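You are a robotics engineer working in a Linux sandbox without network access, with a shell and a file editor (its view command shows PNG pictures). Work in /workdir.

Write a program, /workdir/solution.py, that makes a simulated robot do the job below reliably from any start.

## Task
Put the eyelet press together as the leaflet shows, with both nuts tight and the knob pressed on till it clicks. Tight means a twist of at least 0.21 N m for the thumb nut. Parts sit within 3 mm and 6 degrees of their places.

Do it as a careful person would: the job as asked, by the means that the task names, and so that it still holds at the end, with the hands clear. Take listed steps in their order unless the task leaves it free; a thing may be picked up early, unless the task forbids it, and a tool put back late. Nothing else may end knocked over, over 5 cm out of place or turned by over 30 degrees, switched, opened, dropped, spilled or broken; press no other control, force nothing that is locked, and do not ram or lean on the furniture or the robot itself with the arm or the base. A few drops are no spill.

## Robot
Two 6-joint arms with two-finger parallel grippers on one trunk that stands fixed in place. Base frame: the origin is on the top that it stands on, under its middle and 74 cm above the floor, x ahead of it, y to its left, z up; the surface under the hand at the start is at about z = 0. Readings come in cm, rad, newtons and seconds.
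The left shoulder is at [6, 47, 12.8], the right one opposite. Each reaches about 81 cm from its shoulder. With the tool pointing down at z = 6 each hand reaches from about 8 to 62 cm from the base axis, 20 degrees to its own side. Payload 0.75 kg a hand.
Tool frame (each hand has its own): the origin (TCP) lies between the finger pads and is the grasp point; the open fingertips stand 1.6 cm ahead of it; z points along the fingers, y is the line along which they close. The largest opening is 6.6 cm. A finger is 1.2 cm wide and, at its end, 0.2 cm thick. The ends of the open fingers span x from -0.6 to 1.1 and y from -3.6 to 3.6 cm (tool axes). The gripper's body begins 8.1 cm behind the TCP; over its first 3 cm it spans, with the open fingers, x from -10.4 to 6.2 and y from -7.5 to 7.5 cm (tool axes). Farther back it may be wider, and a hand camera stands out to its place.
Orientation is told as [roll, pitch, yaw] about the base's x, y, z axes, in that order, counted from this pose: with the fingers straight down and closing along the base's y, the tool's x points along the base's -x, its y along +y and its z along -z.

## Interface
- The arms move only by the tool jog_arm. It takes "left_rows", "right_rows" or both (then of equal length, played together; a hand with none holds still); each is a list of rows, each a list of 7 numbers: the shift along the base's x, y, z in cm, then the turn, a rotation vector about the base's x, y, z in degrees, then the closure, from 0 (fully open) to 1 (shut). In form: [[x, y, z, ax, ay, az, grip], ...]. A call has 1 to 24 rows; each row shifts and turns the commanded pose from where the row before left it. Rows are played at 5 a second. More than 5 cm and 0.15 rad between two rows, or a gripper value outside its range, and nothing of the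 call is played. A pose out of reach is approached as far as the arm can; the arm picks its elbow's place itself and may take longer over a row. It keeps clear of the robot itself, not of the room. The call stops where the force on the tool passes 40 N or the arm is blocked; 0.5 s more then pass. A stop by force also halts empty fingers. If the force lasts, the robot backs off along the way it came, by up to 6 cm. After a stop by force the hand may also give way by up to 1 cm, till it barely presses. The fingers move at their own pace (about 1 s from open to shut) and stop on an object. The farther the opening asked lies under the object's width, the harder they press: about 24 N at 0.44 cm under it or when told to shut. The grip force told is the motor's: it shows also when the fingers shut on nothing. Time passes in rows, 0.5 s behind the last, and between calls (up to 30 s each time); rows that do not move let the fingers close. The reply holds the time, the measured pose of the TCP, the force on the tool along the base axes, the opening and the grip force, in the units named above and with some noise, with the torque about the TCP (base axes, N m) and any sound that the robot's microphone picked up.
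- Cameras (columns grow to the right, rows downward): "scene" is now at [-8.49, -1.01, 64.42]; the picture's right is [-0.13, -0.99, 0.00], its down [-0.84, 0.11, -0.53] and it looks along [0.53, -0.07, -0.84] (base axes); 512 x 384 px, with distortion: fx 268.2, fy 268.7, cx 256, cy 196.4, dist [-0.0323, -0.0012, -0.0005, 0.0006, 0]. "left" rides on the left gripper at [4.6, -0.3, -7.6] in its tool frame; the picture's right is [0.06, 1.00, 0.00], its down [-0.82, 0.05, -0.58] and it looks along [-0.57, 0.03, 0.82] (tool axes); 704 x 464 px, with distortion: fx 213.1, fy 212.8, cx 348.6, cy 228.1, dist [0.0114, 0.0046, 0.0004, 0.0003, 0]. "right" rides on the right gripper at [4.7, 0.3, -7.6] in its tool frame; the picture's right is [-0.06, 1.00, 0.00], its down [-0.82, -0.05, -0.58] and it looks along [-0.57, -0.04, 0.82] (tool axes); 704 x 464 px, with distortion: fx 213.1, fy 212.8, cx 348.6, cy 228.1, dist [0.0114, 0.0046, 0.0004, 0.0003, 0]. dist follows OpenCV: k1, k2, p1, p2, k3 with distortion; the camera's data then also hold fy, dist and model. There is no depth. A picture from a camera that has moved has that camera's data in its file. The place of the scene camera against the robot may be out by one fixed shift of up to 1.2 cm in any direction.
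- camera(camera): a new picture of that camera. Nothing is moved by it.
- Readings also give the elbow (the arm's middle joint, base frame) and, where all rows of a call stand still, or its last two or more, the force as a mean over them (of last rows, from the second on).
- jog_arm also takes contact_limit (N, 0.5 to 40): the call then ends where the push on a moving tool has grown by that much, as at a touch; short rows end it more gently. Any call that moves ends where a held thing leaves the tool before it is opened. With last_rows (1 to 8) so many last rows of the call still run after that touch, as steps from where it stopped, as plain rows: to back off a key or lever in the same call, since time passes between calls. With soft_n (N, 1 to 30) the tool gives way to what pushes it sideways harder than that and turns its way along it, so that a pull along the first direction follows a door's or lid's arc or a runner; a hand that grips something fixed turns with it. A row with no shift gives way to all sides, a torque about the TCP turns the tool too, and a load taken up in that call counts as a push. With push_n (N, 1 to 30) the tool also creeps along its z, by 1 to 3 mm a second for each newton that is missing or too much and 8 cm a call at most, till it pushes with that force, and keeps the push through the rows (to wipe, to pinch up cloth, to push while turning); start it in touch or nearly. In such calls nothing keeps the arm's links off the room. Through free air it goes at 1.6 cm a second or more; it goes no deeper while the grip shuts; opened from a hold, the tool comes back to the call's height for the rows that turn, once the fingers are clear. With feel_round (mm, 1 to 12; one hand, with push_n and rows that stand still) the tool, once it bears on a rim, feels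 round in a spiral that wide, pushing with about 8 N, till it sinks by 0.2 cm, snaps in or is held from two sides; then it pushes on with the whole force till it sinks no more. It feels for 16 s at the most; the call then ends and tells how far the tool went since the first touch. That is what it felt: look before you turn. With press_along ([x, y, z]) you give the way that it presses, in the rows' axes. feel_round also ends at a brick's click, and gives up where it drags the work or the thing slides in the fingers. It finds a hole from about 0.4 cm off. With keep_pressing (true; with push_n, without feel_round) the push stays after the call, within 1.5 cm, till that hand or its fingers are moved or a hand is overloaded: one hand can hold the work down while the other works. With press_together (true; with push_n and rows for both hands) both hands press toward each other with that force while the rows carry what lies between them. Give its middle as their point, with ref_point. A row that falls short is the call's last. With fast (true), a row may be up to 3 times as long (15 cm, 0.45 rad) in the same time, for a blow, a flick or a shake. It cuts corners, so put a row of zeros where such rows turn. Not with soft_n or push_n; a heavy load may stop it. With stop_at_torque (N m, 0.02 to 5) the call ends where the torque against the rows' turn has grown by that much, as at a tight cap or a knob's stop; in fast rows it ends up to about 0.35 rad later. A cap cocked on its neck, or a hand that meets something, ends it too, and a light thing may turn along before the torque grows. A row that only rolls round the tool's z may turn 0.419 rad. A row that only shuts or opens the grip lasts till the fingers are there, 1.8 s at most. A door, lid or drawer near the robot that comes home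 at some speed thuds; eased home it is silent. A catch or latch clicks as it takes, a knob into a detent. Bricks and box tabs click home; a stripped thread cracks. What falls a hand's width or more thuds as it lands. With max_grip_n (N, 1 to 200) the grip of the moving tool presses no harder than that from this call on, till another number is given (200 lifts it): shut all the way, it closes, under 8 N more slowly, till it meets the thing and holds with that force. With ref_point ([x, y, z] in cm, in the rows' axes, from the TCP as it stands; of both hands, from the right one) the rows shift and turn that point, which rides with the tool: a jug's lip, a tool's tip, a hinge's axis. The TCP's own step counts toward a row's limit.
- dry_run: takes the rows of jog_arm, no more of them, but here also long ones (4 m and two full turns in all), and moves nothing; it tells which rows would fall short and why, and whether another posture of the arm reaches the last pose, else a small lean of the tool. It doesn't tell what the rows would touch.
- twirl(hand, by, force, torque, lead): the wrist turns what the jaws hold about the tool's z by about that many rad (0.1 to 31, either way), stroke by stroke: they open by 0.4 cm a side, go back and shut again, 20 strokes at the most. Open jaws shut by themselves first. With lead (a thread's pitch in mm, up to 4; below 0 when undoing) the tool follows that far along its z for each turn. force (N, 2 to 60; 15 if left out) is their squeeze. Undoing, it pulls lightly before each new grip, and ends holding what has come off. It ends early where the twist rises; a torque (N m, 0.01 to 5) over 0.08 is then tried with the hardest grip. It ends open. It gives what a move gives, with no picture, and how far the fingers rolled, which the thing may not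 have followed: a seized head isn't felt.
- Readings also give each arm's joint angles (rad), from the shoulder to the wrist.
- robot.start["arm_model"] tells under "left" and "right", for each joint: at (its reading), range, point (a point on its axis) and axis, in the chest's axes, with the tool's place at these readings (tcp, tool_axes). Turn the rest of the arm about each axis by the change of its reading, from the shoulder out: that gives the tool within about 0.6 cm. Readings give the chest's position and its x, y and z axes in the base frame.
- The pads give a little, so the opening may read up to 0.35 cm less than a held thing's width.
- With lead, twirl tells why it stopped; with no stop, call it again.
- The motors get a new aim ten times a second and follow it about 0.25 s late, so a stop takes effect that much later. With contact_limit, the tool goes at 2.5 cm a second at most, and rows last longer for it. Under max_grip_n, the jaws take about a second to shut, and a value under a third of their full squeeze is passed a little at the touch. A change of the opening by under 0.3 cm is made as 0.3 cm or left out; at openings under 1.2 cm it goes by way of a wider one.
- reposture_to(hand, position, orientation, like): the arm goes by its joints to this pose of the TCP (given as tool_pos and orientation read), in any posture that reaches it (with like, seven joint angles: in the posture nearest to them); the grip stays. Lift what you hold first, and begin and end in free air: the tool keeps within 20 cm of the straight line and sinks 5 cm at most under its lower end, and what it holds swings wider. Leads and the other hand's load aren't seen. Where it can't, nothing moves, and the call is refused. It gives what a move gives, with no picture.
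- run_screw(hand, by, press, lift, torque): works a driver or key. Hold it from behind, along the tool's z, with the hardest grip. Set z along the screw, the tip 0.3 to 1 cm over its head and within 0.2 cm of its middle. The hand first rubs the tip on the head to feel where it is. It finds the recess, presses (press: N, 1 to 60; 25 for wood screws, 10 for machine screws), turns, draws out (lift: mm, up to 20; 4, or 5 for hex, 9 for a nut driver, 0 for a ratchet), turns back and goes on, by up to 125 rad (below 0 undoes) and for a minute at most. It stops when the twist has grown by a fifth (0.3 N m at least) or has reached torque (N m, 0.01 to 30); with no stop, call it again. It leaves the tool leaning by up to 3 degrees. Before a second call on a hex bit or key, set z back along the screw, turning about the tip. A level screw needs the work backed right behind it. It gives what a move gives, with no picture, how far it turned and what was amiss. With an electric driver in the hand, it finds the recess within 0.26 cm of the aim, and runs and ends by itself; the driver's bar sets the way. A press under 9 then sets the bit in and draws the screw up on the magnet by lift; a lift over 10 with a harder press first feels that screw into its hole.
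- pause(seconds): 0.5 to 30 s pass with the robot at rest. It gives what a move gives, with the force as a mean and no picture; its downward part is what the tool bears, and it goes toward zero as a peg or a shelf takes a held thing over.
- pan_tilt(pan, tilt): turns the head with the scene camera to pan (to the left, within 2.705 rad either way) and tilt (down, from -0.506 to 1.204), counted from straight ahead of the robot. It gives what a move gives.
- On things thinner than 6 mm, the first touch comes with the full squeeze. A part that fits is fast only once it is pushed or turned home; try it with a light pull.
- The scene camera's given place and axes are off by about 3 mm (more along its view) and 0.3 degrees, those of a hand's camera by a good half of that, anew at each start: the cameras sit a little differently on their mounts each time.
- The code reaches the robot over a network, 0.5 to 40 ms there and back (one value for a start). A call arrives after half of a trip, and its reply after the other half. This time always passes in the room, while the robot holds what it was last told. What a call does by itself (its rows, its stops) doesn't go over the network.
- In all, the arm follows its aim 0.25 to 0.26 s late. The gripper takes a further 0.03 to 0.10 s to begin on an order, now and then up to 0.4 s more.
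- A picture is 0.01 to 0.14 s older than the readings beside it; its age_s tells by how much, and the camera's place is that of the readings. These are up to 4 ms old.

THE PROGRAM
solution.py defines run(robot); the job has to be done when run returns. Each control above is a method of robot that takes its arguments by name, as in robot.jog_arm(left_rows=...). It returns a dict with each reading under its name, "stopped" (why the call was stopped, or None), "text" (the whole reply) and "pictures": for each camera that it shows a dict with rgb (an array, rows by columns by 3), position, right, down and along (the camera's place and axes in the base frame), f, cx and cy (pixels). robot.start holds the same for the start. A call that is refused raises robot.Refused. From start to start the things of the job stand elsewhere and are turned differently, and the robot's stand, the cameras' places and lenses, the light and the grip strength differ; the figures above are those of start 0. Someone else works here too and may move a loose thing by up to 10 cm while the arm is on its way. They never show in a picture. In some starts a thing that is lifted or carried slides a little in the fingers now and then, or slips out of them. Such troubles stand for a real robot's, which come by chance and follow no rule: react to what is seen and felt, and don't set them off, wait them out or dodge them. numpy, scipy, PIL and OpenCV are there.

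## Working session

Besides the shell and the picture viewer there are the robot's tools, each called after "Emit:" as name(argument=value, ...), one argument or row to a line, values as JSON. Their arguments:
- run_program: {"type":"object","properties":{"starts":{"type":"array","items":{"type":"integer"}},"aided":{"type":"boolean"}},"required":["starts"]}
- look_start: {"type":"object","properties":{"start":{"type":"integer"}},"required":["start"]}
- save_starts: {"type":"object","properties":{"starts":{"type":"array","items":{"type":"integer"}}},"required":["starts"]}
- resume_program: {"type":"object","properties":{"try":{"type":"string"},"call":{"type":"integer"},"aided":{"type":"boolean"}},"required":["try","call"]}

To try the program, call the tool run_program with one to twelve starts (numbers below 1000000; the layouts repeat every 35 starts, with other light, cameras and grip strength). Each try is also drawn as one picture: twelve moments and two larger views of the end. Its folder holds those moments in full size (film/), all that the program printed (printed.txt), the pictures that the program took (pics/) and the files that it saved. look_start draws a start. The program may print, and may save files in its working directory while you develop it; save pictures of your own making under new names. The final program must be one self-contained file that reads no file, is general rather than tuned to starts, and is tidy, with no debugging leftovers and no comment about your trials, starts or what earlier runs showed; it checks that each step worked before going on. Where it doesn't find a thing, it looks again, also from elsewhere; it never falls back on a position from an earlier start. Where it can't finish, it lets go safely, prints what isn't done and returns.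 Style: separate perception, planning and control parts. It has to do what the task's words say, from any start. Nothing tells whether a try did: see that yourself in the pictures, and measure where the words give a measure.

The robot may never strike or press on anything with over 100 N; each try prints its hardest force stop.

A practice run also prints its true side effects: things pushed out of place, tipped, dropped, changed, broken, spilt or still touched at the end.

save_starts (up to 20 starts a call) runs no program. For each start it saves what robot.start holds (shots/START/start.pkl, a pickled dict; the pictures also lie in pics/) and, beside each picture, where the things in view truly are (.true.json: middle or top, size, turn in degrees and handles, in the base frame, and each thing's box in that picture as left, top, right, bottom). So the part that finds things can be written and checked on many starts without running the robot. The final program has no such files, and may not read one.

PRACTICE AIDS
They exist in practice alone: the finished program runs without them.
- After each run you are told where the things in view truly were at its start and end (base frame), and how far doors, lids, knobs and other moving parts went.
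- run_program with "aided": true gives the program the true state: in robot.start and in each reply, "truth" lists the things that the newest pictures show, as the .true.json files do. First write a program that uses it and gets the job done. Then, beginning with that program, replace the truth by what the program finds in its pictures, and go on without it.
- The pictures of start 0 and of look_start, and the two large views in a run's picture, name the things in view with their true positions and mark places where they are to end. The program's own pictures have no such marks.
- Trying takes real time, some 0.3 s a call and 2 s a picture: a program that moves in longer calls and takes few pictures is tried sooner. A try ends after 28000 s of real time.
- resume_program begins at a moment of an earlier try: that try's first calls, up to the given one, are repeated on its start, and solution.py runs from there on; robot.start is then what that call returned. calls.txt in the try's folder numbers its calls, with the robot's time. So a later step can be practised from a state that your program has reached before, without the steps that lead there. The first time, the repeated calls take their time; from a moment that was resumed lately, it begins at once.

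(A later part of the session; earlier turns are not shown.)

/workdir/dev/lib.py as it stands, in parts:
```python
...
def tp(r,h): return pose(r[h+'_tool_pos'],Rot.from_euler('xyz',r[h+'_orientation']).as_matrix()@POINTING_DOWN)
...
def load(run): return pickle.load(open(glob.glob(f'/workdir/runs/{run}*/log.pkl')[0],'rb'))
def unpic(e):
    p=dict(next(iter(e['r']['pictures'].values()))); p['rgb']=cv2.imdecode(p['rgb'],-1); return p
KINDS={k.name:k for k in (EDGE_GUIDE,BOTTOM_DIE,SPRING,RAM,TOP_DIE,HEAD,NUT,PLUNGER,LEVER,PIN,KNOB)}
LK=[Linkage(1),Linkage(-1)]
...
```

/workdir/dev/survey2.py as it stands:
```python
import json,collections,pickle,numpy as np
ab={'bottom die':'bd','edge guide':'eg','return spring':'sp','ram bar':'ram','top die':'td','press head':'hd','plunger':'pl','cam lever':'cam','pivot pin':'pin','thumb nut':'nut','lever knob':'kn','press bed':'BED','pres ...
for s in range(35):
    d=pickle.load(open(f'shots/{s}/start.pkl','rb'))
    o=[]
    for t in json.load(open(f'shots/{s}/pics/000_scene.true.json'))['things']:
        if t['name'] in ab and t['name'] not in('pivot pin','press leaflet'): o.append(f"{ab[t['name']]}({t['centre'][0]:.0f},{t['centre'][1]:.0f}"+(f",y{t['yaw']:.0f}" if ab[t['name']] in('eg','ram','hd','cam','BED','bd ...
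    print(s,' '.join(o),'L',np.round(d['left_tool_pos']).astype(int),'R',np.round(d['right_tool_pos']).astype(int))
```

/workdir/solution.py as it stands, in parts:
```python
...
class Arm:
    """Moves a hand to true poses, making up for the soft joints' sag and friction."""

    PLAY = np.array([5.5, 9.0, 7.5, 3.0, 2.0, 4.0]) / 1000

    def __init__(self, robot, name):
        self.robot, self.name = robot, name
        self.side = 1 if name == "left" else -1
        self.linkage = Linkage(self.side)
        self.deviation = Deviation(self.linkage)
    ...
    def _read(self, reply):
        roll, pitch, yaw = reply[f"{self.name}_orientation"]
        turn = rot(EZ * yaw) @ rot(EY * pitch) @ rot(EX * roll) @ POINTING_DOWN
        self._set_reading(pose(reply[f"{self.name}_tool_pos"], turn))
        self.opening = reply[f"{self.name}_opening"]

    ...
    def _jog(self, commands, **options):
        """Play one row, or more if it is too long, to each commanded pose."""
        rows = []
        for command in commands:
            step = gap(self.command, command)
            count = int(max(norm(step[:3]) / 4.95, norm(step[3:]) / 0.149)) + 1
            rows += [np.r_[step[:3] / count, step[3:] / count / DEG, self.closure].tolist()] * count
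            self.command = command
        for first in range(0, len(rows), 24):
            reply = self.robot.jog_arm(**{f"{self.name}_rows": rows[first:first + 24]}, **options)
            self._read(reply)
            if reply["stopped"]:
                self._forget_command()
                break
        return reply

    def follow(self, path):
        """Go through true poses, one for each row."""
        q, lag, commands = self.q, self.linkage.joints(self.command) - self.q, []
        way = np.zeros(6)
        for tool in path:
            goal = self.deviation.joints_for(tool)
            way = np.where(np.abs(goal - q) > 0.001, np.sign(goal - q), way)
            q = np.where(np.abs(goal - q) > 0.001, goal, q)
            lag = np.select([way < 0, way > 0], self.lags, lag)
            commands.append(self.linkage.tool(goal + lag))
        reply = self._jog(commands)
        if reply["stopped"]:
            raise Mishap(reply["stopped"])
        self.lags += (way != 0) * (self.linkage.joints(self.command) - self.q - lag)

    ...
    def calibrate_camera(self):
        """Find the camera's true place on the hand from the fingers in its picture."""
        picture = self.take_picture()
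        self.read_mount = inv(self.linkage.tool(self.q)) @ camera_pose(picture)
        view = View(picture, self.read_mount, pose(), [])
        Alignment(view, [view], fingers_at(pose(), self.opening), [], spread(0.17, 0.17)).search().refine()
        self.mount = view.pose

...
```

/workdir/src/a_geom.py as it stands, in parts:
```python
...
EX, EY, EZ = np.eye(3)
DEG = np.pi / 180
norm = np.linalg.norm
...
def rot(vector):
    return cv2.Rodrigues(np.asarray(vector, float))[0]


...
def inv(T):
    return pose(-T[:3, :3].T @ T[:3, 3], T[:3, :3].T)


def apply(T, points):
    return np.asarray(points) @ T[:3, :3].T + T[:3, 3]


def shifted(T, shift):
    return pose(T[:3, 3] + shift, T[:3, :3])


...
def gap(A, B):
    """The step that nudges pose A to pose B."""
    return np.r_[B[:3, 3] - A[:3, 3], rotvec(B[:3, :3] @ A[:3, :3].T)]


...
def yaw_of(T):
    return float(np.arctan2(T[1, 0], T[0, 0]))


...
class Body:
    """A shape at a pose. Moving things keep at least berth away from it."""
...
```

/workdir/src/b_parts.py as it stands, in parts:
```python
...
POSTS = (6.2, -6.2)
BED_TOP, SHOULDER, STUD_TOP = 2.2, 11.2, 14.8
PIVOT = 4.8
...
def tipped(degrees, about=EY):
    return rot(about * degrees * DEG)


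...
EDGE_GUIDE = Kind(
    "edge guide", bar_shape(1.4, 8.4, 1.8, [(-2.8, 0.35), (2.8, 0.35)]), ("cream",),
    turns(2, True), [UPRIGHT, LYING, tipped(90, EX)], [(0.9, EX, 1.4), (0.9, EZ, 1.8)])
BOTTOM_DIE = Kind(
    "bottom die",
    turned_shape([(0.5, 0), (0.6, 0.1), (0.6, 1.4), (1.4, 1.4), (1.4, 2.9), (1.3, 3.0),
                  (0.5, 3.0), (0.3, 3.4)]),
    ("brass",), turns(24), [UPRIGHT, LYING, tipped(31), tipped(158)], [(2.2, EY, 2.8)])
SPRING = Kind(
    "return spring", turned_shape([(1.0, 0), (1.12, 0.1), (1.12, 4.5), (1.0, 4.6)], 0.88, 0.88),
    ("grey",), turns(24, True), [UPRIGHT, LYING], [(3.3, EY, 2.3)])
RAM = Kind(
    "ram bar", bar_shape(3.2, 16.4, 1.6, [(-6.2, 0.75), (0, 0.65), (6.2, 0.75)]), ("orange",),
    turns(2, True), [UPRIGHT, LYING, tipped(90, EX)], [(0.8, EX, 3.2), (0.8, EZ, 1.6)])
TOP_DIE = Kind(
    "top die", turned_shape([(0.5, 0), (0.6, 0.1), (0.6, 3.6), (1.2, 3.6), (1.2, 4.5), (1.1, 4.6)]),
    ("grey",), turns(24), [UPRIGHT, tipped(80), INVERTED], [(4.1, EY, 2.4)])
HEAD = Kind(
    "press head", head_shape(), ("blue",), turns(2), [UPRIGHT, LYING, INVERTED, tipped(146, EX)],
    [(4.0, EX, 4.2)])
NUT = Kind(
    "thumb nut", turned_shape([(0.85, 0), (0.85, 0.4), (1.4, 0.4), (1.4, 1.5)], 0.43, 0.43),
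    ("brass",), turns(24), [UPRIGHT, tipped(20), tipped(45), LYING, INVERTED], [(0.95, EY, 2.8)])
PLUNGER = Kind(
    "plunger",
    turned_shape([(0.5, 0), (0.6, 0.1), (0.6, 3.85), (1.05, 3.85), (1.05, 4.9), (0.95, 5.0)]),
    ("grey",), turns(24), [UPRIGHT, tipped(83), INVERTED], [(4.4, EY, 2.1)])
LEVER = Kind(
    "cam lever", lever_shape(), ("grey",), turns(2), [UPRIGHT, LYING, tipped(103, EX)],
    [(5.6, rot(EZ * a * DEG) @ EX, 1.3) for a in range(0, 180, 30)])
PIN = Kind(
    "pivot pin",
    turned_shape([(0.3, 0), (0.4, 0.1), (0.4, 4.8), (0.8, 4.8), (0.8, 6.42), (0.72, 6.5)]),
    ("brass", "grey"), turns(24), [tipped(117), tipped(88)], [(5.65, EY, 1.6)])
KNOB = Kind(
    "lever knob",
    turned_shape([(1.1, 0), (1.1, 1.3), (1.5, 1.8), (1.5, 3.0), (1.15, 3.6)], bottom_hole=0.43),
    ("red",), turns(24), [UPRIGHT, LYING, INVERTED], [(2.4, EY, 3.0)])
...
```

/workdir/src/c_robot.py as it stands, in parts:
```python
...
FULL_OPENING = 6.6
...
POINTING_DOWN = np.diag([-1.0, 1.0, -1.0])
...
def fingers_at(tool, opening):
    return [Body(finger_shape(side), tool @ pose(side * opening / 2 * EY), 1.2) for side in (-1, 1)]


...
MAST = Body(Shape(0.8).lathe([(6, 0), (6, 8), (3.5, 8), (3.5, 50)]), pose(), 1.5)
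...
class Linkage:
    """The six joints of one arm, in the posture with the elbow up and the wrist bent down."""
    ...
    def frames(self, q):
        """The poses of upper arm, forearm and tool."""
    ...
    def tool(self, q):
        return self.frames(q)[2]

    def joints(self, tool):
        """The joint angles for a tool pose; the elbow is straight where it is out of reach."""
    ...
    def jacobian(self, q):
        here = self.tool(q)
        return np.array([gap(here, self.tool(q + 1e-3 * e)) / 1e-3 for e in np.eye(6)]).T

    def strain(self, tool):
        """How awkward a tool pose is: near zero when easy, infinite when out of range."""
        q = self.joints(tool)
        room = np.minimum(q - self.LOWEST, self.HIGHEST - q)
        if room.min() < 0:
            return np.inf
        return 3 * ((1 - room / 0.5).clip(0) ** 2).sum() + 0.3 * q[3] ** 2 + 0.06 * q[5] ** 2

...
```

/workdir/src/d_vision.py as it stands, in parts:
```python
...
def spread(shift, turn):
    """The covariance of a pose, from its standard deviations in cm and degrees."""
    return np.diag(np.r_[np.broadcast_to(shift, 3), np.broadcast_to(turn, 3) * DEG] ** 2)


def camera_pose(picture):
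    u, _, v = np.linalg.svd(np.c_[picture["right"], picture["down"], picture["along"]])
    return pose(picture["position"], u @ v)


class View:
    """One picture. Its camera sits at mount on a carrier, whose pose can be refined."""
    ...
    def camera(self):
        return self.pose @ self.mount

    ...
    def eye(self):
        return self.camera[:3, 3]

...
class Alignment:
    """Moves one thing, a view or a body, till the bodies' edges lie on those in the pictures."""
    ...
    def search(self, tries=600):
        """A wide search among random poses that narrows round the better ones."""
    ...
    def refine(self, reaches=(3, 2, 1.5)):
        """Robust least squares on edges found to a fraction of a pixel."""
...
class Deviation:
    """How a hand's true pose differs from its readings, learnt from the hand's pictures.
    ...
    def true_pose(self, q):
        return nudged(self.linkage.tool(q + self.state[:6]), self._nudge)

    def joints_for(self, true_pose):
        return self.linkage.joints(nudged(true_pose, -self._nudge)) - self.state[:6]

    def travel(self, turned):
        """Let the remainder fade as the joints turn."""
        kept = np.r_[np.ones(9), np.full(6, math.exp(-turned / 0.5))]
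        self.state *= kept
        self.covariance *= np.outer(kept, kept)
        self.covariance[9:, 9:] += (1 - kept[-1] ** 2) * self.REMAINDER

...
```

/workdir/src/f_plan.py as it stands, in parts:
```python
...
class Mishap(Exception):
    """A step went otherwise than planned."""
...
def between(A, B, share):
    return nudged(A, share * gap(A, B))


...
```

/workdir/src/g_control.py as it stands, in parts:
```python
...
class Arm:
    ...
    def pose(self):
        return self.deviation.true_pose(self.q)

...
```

Emit:
run_program(
  starts=[0,1,2],
  aided=true,
)

```text
start 0: the program ran to its end; ended at 286 s after 147 calls; force stops 0; side effects: none; picture: runs/017_start0/film.png
truly, at the start (base frame, cm): bottom die middle [27.0, 13.0, 5.2], turned -90.0 degrees; edge guide middle [15.3, 32.3, 1.8], turned -54.0 degrees; return spring middle [21.7, 14.9, 3.2], turned 108.0 degrees; return spring middle [8.5, 18.6, 2.3], turned 45.0 degrees; ram bar middle [41.3, 28.5, 1.7], turned -64.0 degrees; top die middle [30.9, 33.9, 3.2], turned 144.0 degrees; press head middle [27.9, -40.6, 4.0], turned 79.0 degrees; plunger middle [29.8, 28.9, 3.4], turned 144.0 degrees; cam lever middle [36.1, -3.3, 5.5], turned 162.0 degrees; pivot pin middle [28.6, -29.0, 3.1], turned -92.0 degrees; thumb nut middle [15.4, -26.5, 1.7], turned 1.0 degrees; thumb nut middle [7.7, -24.0, 0.8], turned -30.0 degrees; lever knob middle [7.1, -31.8, 1.8], turned 28.0 degrees; packing card middle [52.5, 74.8, 6.4], turned 0.0 degrees; roll of pouch cloth middle [50.4, -75.0, 4.2], turned -180.0 degrees; packing card middle [52.5, 78.4, 6.4], turned 0.0 degrees
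truly, at the end (base frame, cm): bottom die middle [27.0, 13.0, 5.2], turned -90.0 degrees; edge guide middle [15.3, 32.3, 1.8], turned -54.0 degrees; return spring middle [21.7, 14.9, 3.2], turned 108.0 degrees; return spring middle [8.5, 18.6, 2.3], turned 45.0 degrees; ram bar middle [41.3, 28.5, 1.7], turned -64.0 degrees; top die middle [30.9, 33.9, 3.2], turned 144.0 degrees; press head middle [27.9, -40.6, 4.0], turned 79.0 degrees; plunger middle [29.8, 28.9, 3.4], turned 144.0 degrees; cam lever middle [36.1, -3.3, 5.5], turned 162.0 degrees; pivot pin middle [28.6, -29.0, 3.1], turned -92.0 degrees; thumb nut middle [15.4, -26.5, 1.7], turned 1.0 degrees; thumb nut middle [7.7, -24.0, 0.8], turned -30.0 degrees; lever knob middle [7.1, -31.8, 1.8], turned 28.0 degrees; lining middle [7.9, -75.6, 1.5], its own corners [[4.1, -78.6, 0.1], [-0.9, -71.9, 0.1], [4.1, -71.7, 2.8], [16.1, -83.1, 0.1]], 31% lying open; packing card middle [52.5, 74.8, 6.4], turned 0.0 degrees; roll of pouch cloth middle [50.4, -75.0, 4.2], turned -180.0 degrees
time_s: 0.8
left_tool_pos: [39.68, 47.05, 26.3]
left_orientation: [0.0, 0.021, 0.0]
left_ft_force: [-0.7, -1.0, 1.1]
left_moment: [-0.04, -0.03, -0.03]
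left_opening: 6.61
left_grip_force: 0.1
left_joi
[-0.59  3.39  1.86 -0.01 -3.25 -0.59]
time_s: 1.5
left_tool_pos: [39.67, 47.05, 26.28]
left_orientation: [0.0, 0.023, 0.0]
left_ft_force: [0.7, 0.0, 1.8]
left_moment: [-0.05, -0.08, -0.02]
left_opening: 6.61
left_grip_force: 0.0
left_join
[-0.35  2.77  1.25 -2.   -1.02  0.36]
real 286 s, in calls 284 s, 147 calls

start 1: the program ran to its end; ended at 338 s after 157 calls; force stops 0; side effects: none; picture: runs/017_start1/film.png
truly, at the start (base frame, cm): bottom die middle [32.0, 8.0, 5.2], turned -90.0 degrees; edge guide middle [16.2, 27.4, 1.5], turned 123.0 degrees; return spring middle [12.5, 10.1, 2.3], turned 159.0 degrees; return spring middle [29.3, 33.2, 1.1], turned 179.0 degrees; ram bar middle [38.0, 27.3, 1.7], turned 99.0 degrees; top die middle [45.1, 14.5, 3.2], turned 84.0 degrees; press head middle [40.5, -43.2, 4.0], turned 175.0 degrees; plunger middle [49.4, 14.6, 3.4], turned 22.0 degrees; cam lever middle [43.8, 5.8, 5.5], turned -107.0 degrees; pivot pin middle [33.6, -34.0, 3.1], turned -92.0 degrees; thumb nut middle [6.1, -20.0, 0.8], turned -120.0 degrees; thumb nut middle [25.1, -32.7, 1.7], turned 6.0 degrees; lever knob middle [13.3, -34.4, 1.8], turned 30.0 degrees; packing card middle [57.5, 69.8, 6.4], turned 0.0 degrees; packing card middle [57.5, 73.4, 6.4], turned 0.0 degrees; packing card middle [57.5, 77.0, 6.4], turned 0.0 degrees
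truly, at the end (base frame, cm): bottom die middle [32.0, 8.0, 5.2], turned -90.0 degrees; edge guide middle [16.2, 27.4, 1.5], turned 123.0 degrees; return spring middle [12.5, 10.1, 2.3], turned 159.0 degrees; return spring middle [29.3, 33.2, 1.1], turned 179.0 degrees; ram bar middle [38.0, 27.3, 1.7], turned 99.0 degrees; top die middle [45.1, 14.5, 3.2], turned 84.0 degrees; press head middle [40.5, -43.2, 4.0], turned 175.0 degrees; plunger middle [49.4, 14.6, 3.4], turned 22.0 degrees; cam lever middle [43.8, 5.8, 5.5], turned -107.0 degrees; pivot pin middle [33.6, -34.0, 3.1], turned -92.0 degrees; thumb nut middle [6.1, -20.0, 0.8], turned -120.0 degrees; thumb nut middle [25.1, -32.7, 1.7], turned 6.0 degrees; lever knob middle [13.3, -34.4, 1.8], turned 30.0 degrees; lining middle [12.9, -80.6, 1.5], its own corners [[9.1, -83.6, 0.1], [4.1, -76.9, 0.1], [9.1, -76.7, 2.8], [21.1, -88.1, 0.1]], 31% lying open; packing card middle [57.5, 69.8, 6.4], turned 0.0 degrees; packing card middle [57.5, 73.4, 6.4], turned 0.0 degrees
time_s: 0.8
left_tool_pos: [39.66, 47.11, 26.2]
left_orientation: [0.0, 0.023, 0.0]
left_ft_force: [0.1, 0.2, 2.0]
left_moment: [-0.01, -0.03, 0.0]
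left_opening: 6.61
left_grip_force: 0.1
left_joint a
[-0.6   4.59  1.87  0.01 -1.46 -0.6 ]
time_s: 1.6
left_tool_pos: [39.65, 47.11, 26.18]
left_orientation: [0.0, 0.023, 0.0]
left_ft_force: [0.9, 1.1, 1.2]
left_moment: [-0.01, 0.02, -0.01]
left_opening: 6.61
left_grip_force: 0.1
left_joint
[-1.18  3.92  3.17  1.38 -2.18 -0.97]
real 340 s, in calls 338 s, 157 calls

start 2: the program ran to its end; ended at 311 s after 148 calls; force stops 0; side effects: none; picture: runs/017_start2/film.png
truly, at the start (base frame, cm): bottom die middle [32.0, 18.0, 5.2], turned -90.0 degrees; edge guide middle [16.5, 31.3, 1.6], turned -166.0 degrees; return spring middle [24.9, 22.8, 3.2], turned 69.0 degrees; return spring middle [17.6, 18.7, 3.2], turned 66.0 degrees; ram bar middle [36.7, 35.9, 1.7], turned 6.0 degrees; top die middle [49.3, 25.0, 3.2], turned 95.0 degrees; press head middle [42.3, -28.7, 4.0], turned 103.0 degrees; plunger middle [35.5, 26.5, 3.4], turned 38.0 degrees; cam lever middle [40.7, -1.0, 5.5], turned 74.0 degrees; pivot pin middle [33.6, -24.0, 3.1], turned -92.0 degrees; thumb nut middle [25.6, -11.4, 1.7], turned 77.0 degrees; thumb nut middle [18.8, -0.4, 1.7], turned 49.0 degrees; lever knob middle [7.9, -25.1, 1.5], turned 78.0 degrees; press bed middle [29.0, 2.0, 8.3], turned -90.0 degrees; press kit board middle [34.0, 2.0, 2.5], turned -90.0 degrees; press leaflet middle [62.1, 3.4, 13.3], turned -89.0 degrees
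truly, at the end (base frame, cm): bottom die middle [32.0, 18.0, 5.2], turned -90.0 degrees; edge guide middle [16.5, 31.3, 1.6], turned -166.0 degrees; return spring middle [24.9, 22.8, 3.2], turned 69.0 degrees; return spring middle [17.6, 18.7, 3.2], turned 66.0 degrees; ram bar middle [36.7, 35.9, 1.7], turned 6.0 degrees; top die middle [49.3, 25.0, 3.2], turned 95.0 degrees; press head middle [42.3, -28.7, 4.0], turned 103.0 degrees; plunger middle [35.5, 26.5, 3.4], turned 38.0 degrees; cam lever middle [40.7, -1.0, 5.5], turned 74.0 degrees; pivot pin middle [33.6, -24.0, 3.1], turned -92.0 degrees; thumb nut middle [25.6, -11.4, 1.7], turned 77.0 degrees; thumb nut middle [18.8, -0.4, 1.7], turned 49.0 degrees; lever knob middle [7.9, -25.1, 1.5], turned 78.0 degrees; lining middle [12.9, -70.6, 1.5], its own corners [[9.1, -73.6, 0.1], [4.1, -66.9, 0.1], [9.1, -66.7, 2.8], [21.1, -78.1, 0.1]], 31% lying open; roll of pouch cloth middle [55.4, -70.0, 4.2], turned -180.0 degrees
time_s: 0.8
left_tool_pos: [28.71, 2.79, 25.42]
left_orientation: [0.03, 0.017, -0.007]
left_ft_force: [0.1, -1.8, 0.5]
left_moment: [0.06, 0.04, 0.01]
left_opening: 6.59
left_grip_force: 0.0
left_joi
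[-0.46  6.98  5.77 -0.25 -0.22 -0.42]
time_s: 1.6
left_tool_pos: [28.74, 2.75, 25.31]
left_orientation: [0.03, 0.017, -0.007]
left_ft_force: [0.6, -2.0, 2.5]
left_moment: [0.04, 0.04, -0.01]
left_opening: 6.59
left_grip_force: 0.0
left_jo
[ 1.05  2.44  3.68 -2.12 -2.12  0.26]
real 319 s, in calls 317 s, 148 calls
```

```bash
cd /workdir && cat > dev/t15.py <<'EOF'
exec(open('/workdir/dev/lib.py').read())
from scipy.optimize import least_squares
L=LK[0]; D=[]; Q0=[]
for i,s in enumerate((0,1,2)):
    log=load(f'017_start{s}')
    for k,h in enumerate(('left','right')): Q0.append(LK[k].joints(tp(log[0]['r'],h)))
    for e in log:
        if e.get('tag')=='edge':
            k=int(e['arm']=='right'); D.append((2*i+k,k,e['q'],e['c'],e['s'],e['q']-e['b']))
def feats(q):
    def hs(q):
        u,f,t=L.frames(q); return np.array([f[2,3]/30,f[2,0],t[2,2],t[2,0]])
    return np.array([(hs(q+1e-4*e)-hs(q))/1e-4 for e in np.eye(6)])
F=np.array([feats(d[2]) for d in D]); S=np.array([d[4] for d in D]); G=np.array([d[0] for d in D]); MV=np.array([d[5] for d in D])
def lags(x):
    return np.array([LK[k].joints(pose(c[:3,3]+x[g,:3],c[:3,:3]@rot(x[g,3:])))-q for g,k,q,c,s,m in D])*1000
def fit(lag,pr=False):
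    R=[]
    for j in range(6):
        A=np.c_[F[:,j],S[:,j]]; c=np.linalg.lstsq(A,lag[:,j],rcond=1e-3)[0]
        if j in(1,2,4):
            A=np.c_[A,S[:,j]*np.abs(F[:,j]@c[:4])]; c=np.linalg.lstsq(A,lag[:,j],rcond=1e-4)[0]
        r=lag[:,j]-A@c; R.append(r)
        if pr: print(j,c,'res %.2f'%r.std(),'play by run',np.array([(r*S[:,j])[G==g].mean() for g in range(6)]),'mean',np.array([r[G==g].mean() for g in range(6)]))
    return np.concatenate(R)
fit(lags(np.zeros((6,6))),True)
r=least_squares(lambda x:fit(lags(x.reshape(6,6))),np.zeros(36),x_scale=np.tile([1,1,1,.02,.02,.02],6),diff_step=None,loss='soft_l1',f_scale=2); x=r.x.reshape(6,6); print(x*[1,1,1,1e3,1e3,1e3]); lag=lags(x); fit(lag,True)
pickle.dump((D,F,S,G,lag,Q0),open('/tmp/sag.pkl','wb'))
EOF
python3 dev/t15.py
```

```text
0 [ 0.    0.   -0.   -0.    5.52] res 4.78 play by run [ 0.49  1.24 -0.39 -1.   -0.82  0.48] mean [ 0.24  1.08  1.48  0.56  1.14 -1.39]
1 [14.74 10.63  2.65 -0.48  2.5   0.49] res 3.11 play by run [-0.27  0.49 -0.8  -0.32  0.16  0.75] mean [ 1.61 -0.13 -0.34 -0.59 -1.35  0.81]
2 [ 0.   10.11  2.94 -0.24  6.19  0.17] res 4.06 play by run [ 1.06  0.19  0.38 -1.12  0.47 -0.99] mean [-3.49 -0.58  1.74  1.06 -0.08  1.34]
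3 [ 0.   -0.    8.82 -0.24  3.18] res 3.48 play by run [ 0.31 -1.13  0.35  0.14  0.1   0.23] mean [-0.26  0.5  -0.02 -0.27 -1.25  0.45]
4 [ 0.   -0.    3.11 -0.1   1.68  0.51] res 3.75 play by run [-0.7  -0.16  0.24  0.78 -0.14 -0.02] mean [ 2.2  -0.01  0.17 -0.03  1.35 -2.39]
5 [ 0.    0.    0.   -0.36  4.74] res 5.32 play by run [-1.06 -0.22 -0.53  0.72 -0.56  1.64] mean [-0.21  1.22  0.48  1.13 -0.05 -0.74]
[[-0.04  0.03 -0.08  0.08  1.39 -0.17]
 [ 0.04 -0.04 -0.03  1.25 -1.22  0.59]
 [-0.03 -0.04  0.01 -1.21 -0.94  1.16]
 [ 0.02  0.01 -0.    0.63  1.33 -1.08]
 [-0.01 -0.02 -0.05  2.18  0.69  0.67]
 [-0.05 -0.01  0.04  0.96  0.19 -0.5 ]]
0 [ 0.    0.   -0.   -0.    5.52] res 4.22 play by run [ 0.52  1.22 -0.4  -1.01 -0.81  0.49] mean [-0.29 -0.32 -0.06  0.27  0.07 -0.24]
1 [15.23 10.8   2.05 -0.46  2.62  0.47] res 2.82 play by run [-0.22  0.52 -0.81 -0.34  0.16  0.68] mean [ 0.24  0.12  0.33 -0.04 -0.75  0.08]
2 [ 0.    9.35  3.5  -0.18  6.59  0.14] res 3.60 play by run [ 0.97  0.18  0.41 -1.1   0.46 -0.92] mean [ 0.24 -0.53 -0.28 -0.    0.41  0.16]
3 [ 0.   -0.    8.39  0.11  3.18] res 2.82 play by run [ 0.31 -1.13  0.31  0.15  0.13  0.23] mean [-0.29  0.12  0.21  0.02 -0.76  0.23]
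4 [0.   0.   3.37 0.04 1.76 0.37] res 3.31 play by run [-0.68 -0.18  0.29  0.76 -0.16 -0.02] mean [-0.05 -0.53  0.41 -0.68  0.13 -0.41]
5 [ 0.    0.    0.   -0.99  4.73] res 4.85 play by run [-1.02 -0.22 -0.49  0.68 -0.61  1.66] mean [-0.58  0.36  0.32 -0.46 -0.75 -0.38]
```

```bash
cd /workdir && cat > dev/t16.py <<'EOF'
exec(open('/workdir/dev/lib.py').read())
from scipy.optimize import least_squares
D,F,S,G,lag,Q0=pickle.load(open('/tmp/sag.pkl','rb'))
J=np.array([LK[0].jacobian(d[2]) for d in D]); E=np.array([gap(LK[d[1]].tool(d[2]),d[3]) for d in D]); W=np.array([10,10,10,150,150,150])
def model(p,full=False):
    tau=F[:,:,:3]@np.r_[1,p[:2]]; sag=tau*np.r_[0,p[2:6],0]; play=p[6:12]+np.abs(sag)*np.r_[0,p[12:16],0]
    if len(p)>16: play=play*np.c_[np.exp(p[16:].reshape(6,3))[G],np.ones((len(G),3))]
    r=E-np.einsum('nij,nj->ni',J,(sag+S*play)/1000)
    return r if full else np.r_[(r*W).ravel(),p[16:]*3]
for n in (0,18):
    p=least_squares(model,np.r_[.7,.2,15,15,30,15,5,3,6,3,2,4,.3,.2,.2,.2,np.zeros(n)],loss='soft_l1').x; r=model(p,True); print(p[:16],p[16:]); print('rms',r.std(0)*[10,10,10,1e3,1e3,1e3],'med',np.median(np.abs(r),0)*[10,10,10,1e3,1e3,1e3])
print(np.percentile(norm(r[:,3:],axis=1)*1000,[10,30,50,70,90,99]))
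EOF
python3 dev/t16.py
```

```text
[ 0.78  0.19 14.22 12.29 46.36 19.78  5.91  2.14  5.43  1.41  2.08  4.77  0.49  0.29  0.28 -0.09] []
rms [0.77 0.71 0.88 2.74 2.6  3.01] med [0.51 0.51 0.54 1.98 1.76 1.84]
[ 0.79  0.19 14.14 12.19 45.55 18.9   5.84  2.13  5.91  1.36  1.98  4.75  0.49  0.24  0.32  0.04] [ 0.1  -0.    0.07  0.08 -0.03  0.09 -0.07 -0.05  0.04 -0.05 -0.06 -0.09 -0.11  0.05  0.03  0.05  0.09 -0.14]
rms [0.76 0.71 0.83 2.7  2.56 2.91] med [0.51 0.54 0.49 1.94 1.7  1.77]
[ 2.31  3.25  4.04  5.07  6.55 10.19]
```

```bash
cd /workdir && python3 - <<'EOF'
import re
p='src/c_robot.py'; s=open(p).read()
s=s.replace('''    def strain(self, tool):''','''    def slack(self, q):
        """How far the joints trail their commands when they turn down and when they turn up."""
        def height(q):
            _, fore, tool = self.frames(q)
            return fore[2, 3] / 30 + 0.78 * fore[2, 0] + 0.19 * tool[2, 2]

        weight = (np.array([height(q + 1e-3 * e) for e in np.eye(6)]) - height(q)) / 1e-3
        sag = weight * [0, 14.2, 12.3, 46, 19.8, 0]
        friction = [5.9, 2.1, 5.6, 1.4, 2.0, 4.8] + np.abs(sag) * [0, 0.49, 0.27, 0.3, 0, 0]
        return np.array([sag - friction, sag + friction]) / 1000

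    def strain(self, tool):''')
open(p,'w').write(s)
EOF
cat > src/g_control.py <<'EOF'


# ======================================================================================
# Control: one arm with its gripper and camera.
# ======================================================================================

class Arm:
    """Moves a hand to true poses, making up for the soft joints' sag and friction."""

    def __init__(self, robot, name):
        self.robot, self.name = robot, name
        self.side = 1 if name == "left" else -1
        self.linkage = Linkage(self.side)
        self.deviation = Deviation(self.linkage)
        self.held, self.load = None, None   # the part in the fingers, and its body in tool axes
        self.q = self.picture = self.read_mount = self.mount = None
        self.heard = ""
        self._read(robot.start)
        self.closure = float(np.clip(1 - self.opening / FULL_OPENING, 0, 1))
        self._forget_command()

    @property
    def pose(self):
        return self.deviation.true_pose(self.q)

    @property
    def bodies(self):
        return self.linkage.bodies(self.pose, self.opening)

    @property
    def lag(self):
        return self.linkage.joints(self.command) - self.q

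    def _read(self, reply):
        roll, pitch, yaw = reply[f"{self.name}_orientation"]
        turn = rot(EZ * yaw) @ rot(EY * pitch) @ rot(EX * roll) @ POINTING_DOWN
        self._set_reading(pose(reply[f"{self.name}_tool_pos"], turn))
        self.opening = reply[f"{self.name}_opening"]
        self.heard = reply.get("text", "")

    def _set_reading(self, reading):
        q = self.linkage.joints(reading)
        self.deviation.travel(0 if self.q is None else norm(q - self.q))
        self.q = q
        self.carry_along()

    def carry_along(self):
        if self.held:
            self.held.pose = self.pose @ self.load.pose

    def note_hold(self, part):
        """Take the part, where it is now, to be fixed in the fingers; None for empty fingers."""
        self.held, self.load = part, part and Body(part.shape, inv(self.pose) @ part.pose)

    def _forget_command(self):
        self.command = self.linkage.tool(self.q)
        self.extra_slack = np.zeros((2, 6))

    def take_command(self):
        """Command the present pose outright, so that later rows count from a known one."""
        self._forget_command()
        R = self.command[:3, :3] @ POINTING_DOWN
        angles = [math.atan2(R[2, 1], R[2, 2]), -math.asin(R[2, 0]), yaw_of(R)]
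        self._read(self.robot.reposture_to(hand=self.name, position=self.command[:3, 3].tolist(),
                                           orientation=angles))

    def _jog(self, commands, **options):
        """Play one row, or more if it is too long, to each commanded pose."""
        rows = []
        for command in commands:
            step = gap(self.command, command)
            count = int(max(norm(step[:3]) / 4.95, norm(step[3:]) / 0.149)) + 1
            rows += [np.r_[step[:3] / count, step[3:] / count / DEG, self.closure].tolist()] * count
            self.command = command
        for first in range(0, len(rows), 24):
            reply = self.robot.jog_arm(**{f"{self.name}_rows": rows[first:first + 24]}, **options)
            self._read(reply)
            if reply["stopped"]:
                self._forget_command()
                raise Mishap(f"the {self.name} arm stopped: {reply['stopped']}")

    def _learn_slack(self, before, share):
        """Correct the edges of the slack that the joints have met, and by a share the others."""
        low, high = self.lag - self.linkage.slack(self.q) - self.extra_slack
        up, down = (self.q - before > 3e-4) | (high > 0), (self.q - before < -3e-4) | (low < 0)
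        self.extra_slack += np.outer([share, 1], up * high) + np.outer([1, share], (down & ~up) * low)

    def follow(self, path):
        """Go through true poses, one for each row."""
        q, lag, commands = self.q, self.lag, []
        for tool in path:
            before, q = q, self.deviation.joints_for(tool)
            low, high = self.linkage.slack(q)
            lag = (lag + 20 * (q - before)).clip(low, high)
            commands.append(self.linkage.tool(q + lag))
        self._jog(commands)
        at_edge = (lag == low) | (lag == high)
        self.extra_slack[:] = self.lag - np.where(at_edge, lag, self.lag.clip(low, high))

    def _command_for(self, point, place):
        """The command, shifted but not turned, that brings a point of the tool to rest at a place."""
        low, high = self.linkage.slack(self.q) + self.extra_slack
        command = self.command
        for _ in range(150):
            aim = self.linkage.joints(command)
            error = place - apply(self.deviation.true_pose(self.q.clip(aim - high, aim - low)), point)
            if norm(error) < 0.006:
                break
            command = shifted(command, 0.7 * error)
        return command

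    def bring(self, point, place, tolerance=0.03):
        """Bring a point of the tool exactly to a nearby place in free air."""
        resisted = np.zeros(3)
        for _ in range(5):
            if norm(place - apply(self.pose, point)) < tolerance:
                break
            before = self.q
            self._jog([self._command_for(point, place)])
            resisted += place - apply(self.pose, point)
            if norm(resisted) > 0.7:
                raise Mishap(f"the {self.name} hand met something")
            self._learn_slack(before, 0.5)

    def glide(self, goal, stride=0.8):
        """A short straight move."""
        start, step = self.pose, gap(self.pose, goal)
        count = int(max(norm(step[:3]), 15 * norm(step[3:])) / stride) + 1
        shares = np.r_[0.2, 1:count + 1] / count
        self.follow([between(start, goal, share) for share in shares])

    def settle(self, goal, point, tolerance=0.03):
        """Go to a nearby pose, with one point of the tool exactly in its place."""
        step = gap(self.pose, goal)
        if norm(step[:3]) > 1.0 or norm(step[3:]) > 0.7 * DEG:
            self.glide(goal)
        self.bring(point, apply(goal, point), tolerance)

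    def feed(self, point, direction, distance, effort, stride=0.3):
        """Push a point of the tool along a direction, giving way sideways; returns what is left.

        It ends where the command has run ahead of the tool by the effort, about 8 N a cm.
        """
        end = apply(self.pose, point) @ direction + distance
        ahead = 0.0
        while (left := end - apply(self.pose, point) @ direction) > 0.04 and ahead < effort:
            place = apply(self.pose, point) + (min(stride, left) + ahead) * direction
            self._jog([self._command_for(point, place)])
            ahead = max((place - apply(self.pose, point)) @ direction, 0)
        return left

    def relax(self):
        """Take the pressure off whatever the hand touches, without moving it."""
        middle = (self.linkage.slack(self.q) + self.extra_slack).mean(0)
        self._jog([self.linkage.tool(self.q + middle)])

    def set_opening(self, opening):
        closure = float(np.clip(1 - opening / FULL_OPENING, 0, 1))
        if abs(closure - self.closure) > 0.01:
            self.closure = closure
            self._jog([self.command])

    def twirl(self, by, **options):
        reply = self.robot.twirl(hand=self.name, by=by, **options)
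        self._read(reply)
        self._forget_command()
        self.closure = float(np.clip(1 - self.opening / FULL_OPENING, 0, 1))
        return reply

    def _take_picture(self):
        self.picture = self.robot.camera(camera=self.name)["pictures"][self.name]

    def calibrate_camera(self):
        """Find the camera's true place on the hand from the fingers in its picture."""
        self._take_picture()
        self.read_mount = inv(self.linkage.tool(self.q)) @ camera_pose(self.picture)
        view = View(self.picture, self.read_mount, pose(), [])
        fingers = fingers_at(pose(), self.opening)
        Alignment(view, [view], fingers, [], spread(0.17, 0.17)).search().refine()
        self.mount = view.pose

    def view_from(self, tool, others):
        """The last picture's camera at a tool pose, with the robot's parts that may be in the way."""
        own = self.linkage.bodies(tool, self.opening)
        return View(self.picture, tool, self.mount, own[:2] + own[4:] + others + [MAST])

    def view(self, others):
        self._take_picture()
        self._set_reading(camera_pose(self.picture) @ inv(self.read_mount))
        return self.view_from(self.pose, others)
EOF
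cat >> src/b_parts.py <<'EOF'


@dataclass(eq=False)
class Step:
    """One step of the leaflet."""

    kind: Kind
    seat: np.ndarray        # the part's place, in the frame of the bed
    gates: tuple            # how far short of its place it has to thread into or onto something
    drop: float = 0.0       # how far short of its place it may be let go, to slide home by itself
    host: Kind = None       # the part whose hole or rod takes it, where that is not the bed


LEAFLET = [
    Step(EDGE_GUIDE, pose([3.8, 0, BED_TOP]), (1.3,)),
    Step(BOTTOM_DIE, pose([0, 0, 0.8]), (1.4,)),
    *(Step(SPRING, pose([0, y, BED_TOP]), (12.6, 9.0), 2.0) for y in POSTS),
    Step(RAM, pose([0, 0, 6.8]), (8.0, 4.4)),
    Step(TOP_DIE, pose([0, 0, 4.8]), (3.6,), 1.0, RAM),
    Step(HEAD, pose([0, 0, SHOULDER]), (3.6,)),
    *(Step(NUT, pose([0, y, 13.0]), (1.8,), 1.0) for y in POSTS),
    Step(PLUNGER, pose([0, 0, 9.4]), (8.0, 3.6), 3.0, HEAD),
    Step(LEVER, pose([0, 0, 14.4]), (3.0,), 0.0, HEAD),
    Step(PIN, pose([2.7, 0, SHOULDER + PIVOT], tipped(-90)), (4.8,), 0.0, HEAD),
    Step(KNOB, pose([0, 0, 22.4]), (1.2,), 0.0, LEVER),
]
EOF
python3 dev/survey2.py | head -80
```

```text
0 bd(27,13,y-90) eg(15,32,y-54) sp(22,15) sp(8,19) ram(41,28,y-64) td(31,34) hd(28,-41,y79) pl(30,29) cam(36,-3,y162) nut(15,-26) nut(8,-24) kn(7,-32) L [40 47 26] R [ 36 -47  27]
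1 bd(32,8,y-90) eg(16,27,y123,T13) sp(12,10) sp(29,33,T90) ram(38,27,y99) td(45,14) hd(40,-43,y175) pl(49,15) cam(44,6,y-107) nut(6,-20) nut(25,-33) kn(13,-34) L [40 47 26] R [ 41 -44  27]
2 bd(32,18,y-90) eg(16,31,y-166,T10) sp(25,23) sp(18,19) ram(37,36,y6) td(49,25) hd(42,-29,y103) pl(36,26) cam(41,-1,y74) nut(26,-11) nut(19,-0) kn(8,-25,T90) BED(29,2,y-90) L [29  3 26] R [ 31 -28  34]
3 bd(32,13,y-90) eg(18,33,y112) sp(21,19) sp(19,13) ram(48,28,y-13) td(34,20) hd(48,-33,y8) pl(44,20) cam(37,1,y-89) nut(18,-10) nut(18,-5) kn(19,-51,T90) BED(29,-3,y-90) L [29  0 22] R [ 37 -42  30]
4 bd(27,13,y-90) eg(15,31,y61) sp(22,14) sp(10,14) ram(31,32,y176) td(39,25) hd(44,-33,y-41) pl(48,21,T83) cam(44,-14,y-6) nut(2,-17) nut(14,-9) kn(14,-32) L [40 47 28] R [ 30 -41  29]
5 bd(32,18,y-90) eg(29,36,y176) sp(18,25) sp(14,37,T90) ram(46,27,y-113) td(38,38) hd(40,-29,y176) pl(36,28) cam(34,-19,y0) nut(10,-23) nut(27,-12) kn(18,-32) BED(29,2,y-90) L [35  7 23] R [ 30 -18  28]
6 bd(32,8,y-90) eg(28,30,y-14) sp(13,16) sp(18,28) ram(48,18,y77) td(38,28) hd(46,-38,y-126) pl(35,14) cam(46,-18,y60) nut(21,-29) nut(20,-13) kn(22,-44) BED(29,-8,y-90) L [29  0 23] R [ 39 -45  27]
7 bd(32,13,y-90) eg(23,33,y88) sp(10,21) sp(5,26) ram(42,33,y110) td(38,22) hd(45,-36,y-178) pl(51,24) cam(38,-13,y129) nut(14,-21) nut(16,-12,T90) kn(4,-33) BED(29,-3,y-90) L [29  1 23] R [ 35 -30  29]
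8 bd(32,18,y-90) eg(9,18,y-84) sp(18,36) sp(28,37) ram(42,27,y-90) td(32,24) hd(47,-27,y29) pl(47,31) cam(39,-13,y37) nut(20,-17) nut(14,-15) kn(10,-31) BED(29,2,y-90) L [34  9 23] R [ 32 -15  23]
9 bd(32,18,y-90) eg(11,18,y-153) sp(27,30) sp(8,32) ram(42,27,y-90) td(50,26) hd(36,-35,y-74) pl(37,34) cam(37,-15,y130) nut(17,-19,T41) nut(12,-13) kn(17,-37) BED(29,2,y-90) L [29  2 23] R [ 34 -24  23]
10 bd(27,18,y-90) eg(13,34,y36) sp(24,24) sp(14,24) ram(38,31,y78) td(32,30) hd(39,-23,y-90) pl(49,28,T83) cam(34,2,y59) nut(21,-16) nut(16,-13) kn(3,-34,T90) BED(24,2,y-90) L [29  5 27] R [ 30 -19  26]
11 bd(32,18,y-90) eg(18,27,y-71) sp(16,1) sp(20,19) ram(42,27,y-90) td(31,37) hd(47,-23,y-94) pl(47,27) cam(39,4,y-5) nut(26,-21) nut(16,-19,T16) kn(10,-30) BED(29,2,y-90) L [34  8 23] R [ 31 -18  27]
12 bd(32,18,y-90) eg(26,34,y-176) sp(27,29) sp(20,28) ram(36,40,y-14,T14) td(47,35) hd(48,-28,y53) pl(36,25) cam(45,-11,y93) nut(28,-16) nut(16,-4,T16) kn(8,-28) BED(29,2,y-90) L [35  5 23] R [ 31 -17  23]
13 bd(32,8,y-90) eg(13,14,y106) sp(26,20) sp(27,24) ram(42,17,y-90) td(48,16) hd(41,-44,y51) pl(35,23,T5) cam(32,-22,y22) nut(22,-32) nut(14,-26) kn(22,-45) L [39 47 20] R [ 27 -38  34]
14 bd(32,18,y-90) eg(28,38,y-36) sp(18,25) sp(26,23) ram(43,26,y77) td(50,28) hd(49,-30,y127) pl(40,38) cam(39,11,y-148) nut(18,-10) nut(24,-12) kn(9,-27) BED(29,2,y-90) L [35  5 23] R [ 38 -27  23]
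15 bd(27,18,y-90) eg(21,32,y-45) sp(14,34) sp(21,17) ram(35,37,y-160) td(32,26) hd(34,-30,y14) pl(42,27) cam(43,-4,y-133) nut(9,-11) nut(14,-0) kn(4,-31,T90) BED(24,2,y-90) L [29  1 23] R [ 39 -31  25]
16 bd(27,13,y-90) eg(-1,31,y71) sp(14,33) sp(14,19) ram(37,27,y95) td(43,24) hd(40,-27,y-73) pl(27,34) cam(31,-23,y-10) nut(12,-16,T16) nut(11,-5) kn(14,-35) BED(24,-3,y-90) L [29  2 23] R [ 33 -35  29]
17 bd(32,13,y-90) eg(26,34,y-50) sp(12,14) sp(21,15) ram(47,28,y-22) td(33,35) hd(49,-35,y114) pl(39,21) cam(42,-16,y21) nut(11,-16) nut(16,-28) kn(21,-39) L [40 47 29] R [ 37 -38  30]
18 bd(32,18,y-90) eg(2,28,y-114) sp(22,30) sp(11,24) ram(48,33,y-98) td(42,26) hd(46,-29,y-104) pl(35,29,T5) cam(44,-4,y81) nut(18,-0) nut(17,-5,T50) kn(20,-33) BED(29,2,y-90) L [34  9 23] R [ 29 -20  31]
19 bd(32,18,y-90) eg(16,22,y145,T9) sp(26,37) sp(21,35) ram(42,27,y-90) td(50,30) hd(42,-29,y-180) pl(36,38) cam(41,-18,y-124) nut(10,-10) nut(22,-15) kn(12,-26) BED(29,2,y-90) L [34 10 23] R [ 34 -24  27]
20 bd(32,13,y-90) eg(19,28,y46) sp(9,16) sp(25,18) ram(48,24,y-17) td(35,29) hd(47,-36,y39) pl(40,33) cam(43,4,y-167) nut(8,-16) nut(11,-24) kn(14,-31) BED(29,-3,y-90) L [40 47 25] R [ 33 -38  25]
21 bd(32,18,y-90) eg(29,33,y31) sp(14,21) sp(20,30) ram(39,38,y92) td(47,32) hd(47,-29,y18) pl(47,26) cam(40,-16,y-62) nut(16,-2,T40) nut(19,-9) kn(8,-33,T90) BED(29,2,y-90) L [34  8 23] R [ 34 -24  25]
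22 bd(27,18,y-90) eg(16,36,y127) sp(7,19) sp(15,18) ram(38,27,y-90) td(26,33,T2) hd(42,-29,y1) pl(33,35) cam(41,-8,y-178) nut(15,-16) nut(13,-5) kn(3,-29,T90) BED(24,2,y-90) L [35  4 23] R [ 39 -47  22]
23 bd(32,18,y-90) eg(23,29,y82) sp(22,21) sp(6,23) ram(42,27,y-90) td(48,34) hd(39,-31,y171) pl(35,30) cam(48,9,y-155) nut(22,-17) nut(18,-7) kn(8,-31,T90) BED(29,2,y-90) L [29  1 23] R [ 42 -36  23]
24 bd(32,18,y-90) eg(21,21,y-151) sp(15,36,T90) sp(18,30) ram(40,28,y101) td(30,30) hd(38,-32,y24) pl(33,41) cam(44,-7,y-163) nut(19,-16) nut(20,-4) kn(18,-28) BED(29,2,y-90) L [35  4 23] R [ 29 -20  31]
25 bd(32,13,y-90) eg(25,24,y-126) sp(5,13) sp(20,23) ram(38,22,y92) td(47,25) hd(48,-30,y-5) pl(47,31) cam(49,-11,y-17) nut(28,-24) nut(16,-13,T15) kn(18,-40) BED(29,-3,y-90) L [29  1 23] R [ 32 -31  28]
26 bd(22,18,y-90) eg(6,24,y122,T11) sp(14,36) sp(12,29) ram(26,35,y174) td(37,26) hd(26,-35,y-90) pl(29,26) cam(25,-18,y26) nut(8,-6) nut(8,-16) kn(-2,-28,T90) BED(19,2,y-90) L [29  2 23] R [ 32 -27  26]
27 bd(22,18,y-90) eg(3,19,y1) sp(18,35) sp(16,29) ram(32,27,y-90) td(26,35) hd(35,-25,y119) pl(38,34) cam(30,-6,y-121) nut(8,-12) nut(8,-17) kn(11,-24) BED(19,2,y-90) L [35  5 23] R [ 29 -21  30]
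28 bd(32,8,y-90) eg(19,24,y180) sp(25,16) sp(13,30,T90) ram(40,20,y70) td(48,22) hd(36,-41,y-171) pl(31,31) cam(47,-30,y20) nut(18,-30) nut(16,-18,T15) kn(20,-41) L [40 47 24] R [ 39 -42  25]
29 bd(22,18,y-90) eg(15,26,y-68) sp(17,18) sp(3,26,T90) ram(34,30,y-96) td(42,29) hd(38,-28,y44) pl(22,34) cam(30,-2,y109) nut(10,-2) nut(10,-22) kn(2,-31) BED(19,2,y-90) L [35  6 23] R [ 31 -28  31]
30 bd(22,18,y-90) eg(14,29,y29) sp(18,35) sp(2,29) ram(32,27,y-90) td(38,27) hd(36,-31,y11) pl(24,32,T1) cam(29,11,y-136) nut(2,-17) nut(7,-5,T44) kn(12,-33) BED(19,2,y-90) L [35  4 23] R [ 34 -31  28]
31 bd(22,18,y-90) eg(2,20,y-12) sp(14,32) sp(-0,32) ram(36,34,y-164) td(32,25) hd(27,-35,y-85) pl(24,39) cam(35,-9,y22) nut(6,-4,T90) nut(16,-20) kn(12,-26) BED(19,2,y-90) L [29  1 23] R [ 28 -21  29]
32 bd(32,18,y-90) eg(23,39,y97) sp(14,36,T90) sp(27,32) ram(46,36,y-67) td(36,27) hd(39,-34,y167) pl(34,34) cam(42,6,y-98) nut(18,-20) nut(17,-12,T39) kn(19,-28) BED(29,2,y-90) L [35  5 23] R [ 31 -17  23]
33 bd(32,18,y-90) eg(24,28,y-22) sp(22,21) sp(9,28) ram(44,32,y127) td(32,24) hd(48,-28,y21) pl(35,40) cam(40,-6,y85) nut(17,-22,T37) nut(17,-9,T52) kn(8,-28) BED(29,2,y-90) L [28  7 28] R [ 30 -19  25]
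34 bd(32,8,y-90) eg(16,30,y65,T90) sp(27,12) sp(18,20) ram(50,16,y-2) td(38,28) hd(42,-40,y0) pl(35,18,T6) cam(45,2,y-81) nut(23,-21) nut(18,-27) kn(21,-45) L [39 47 20] R [ 32 -35  32]
```

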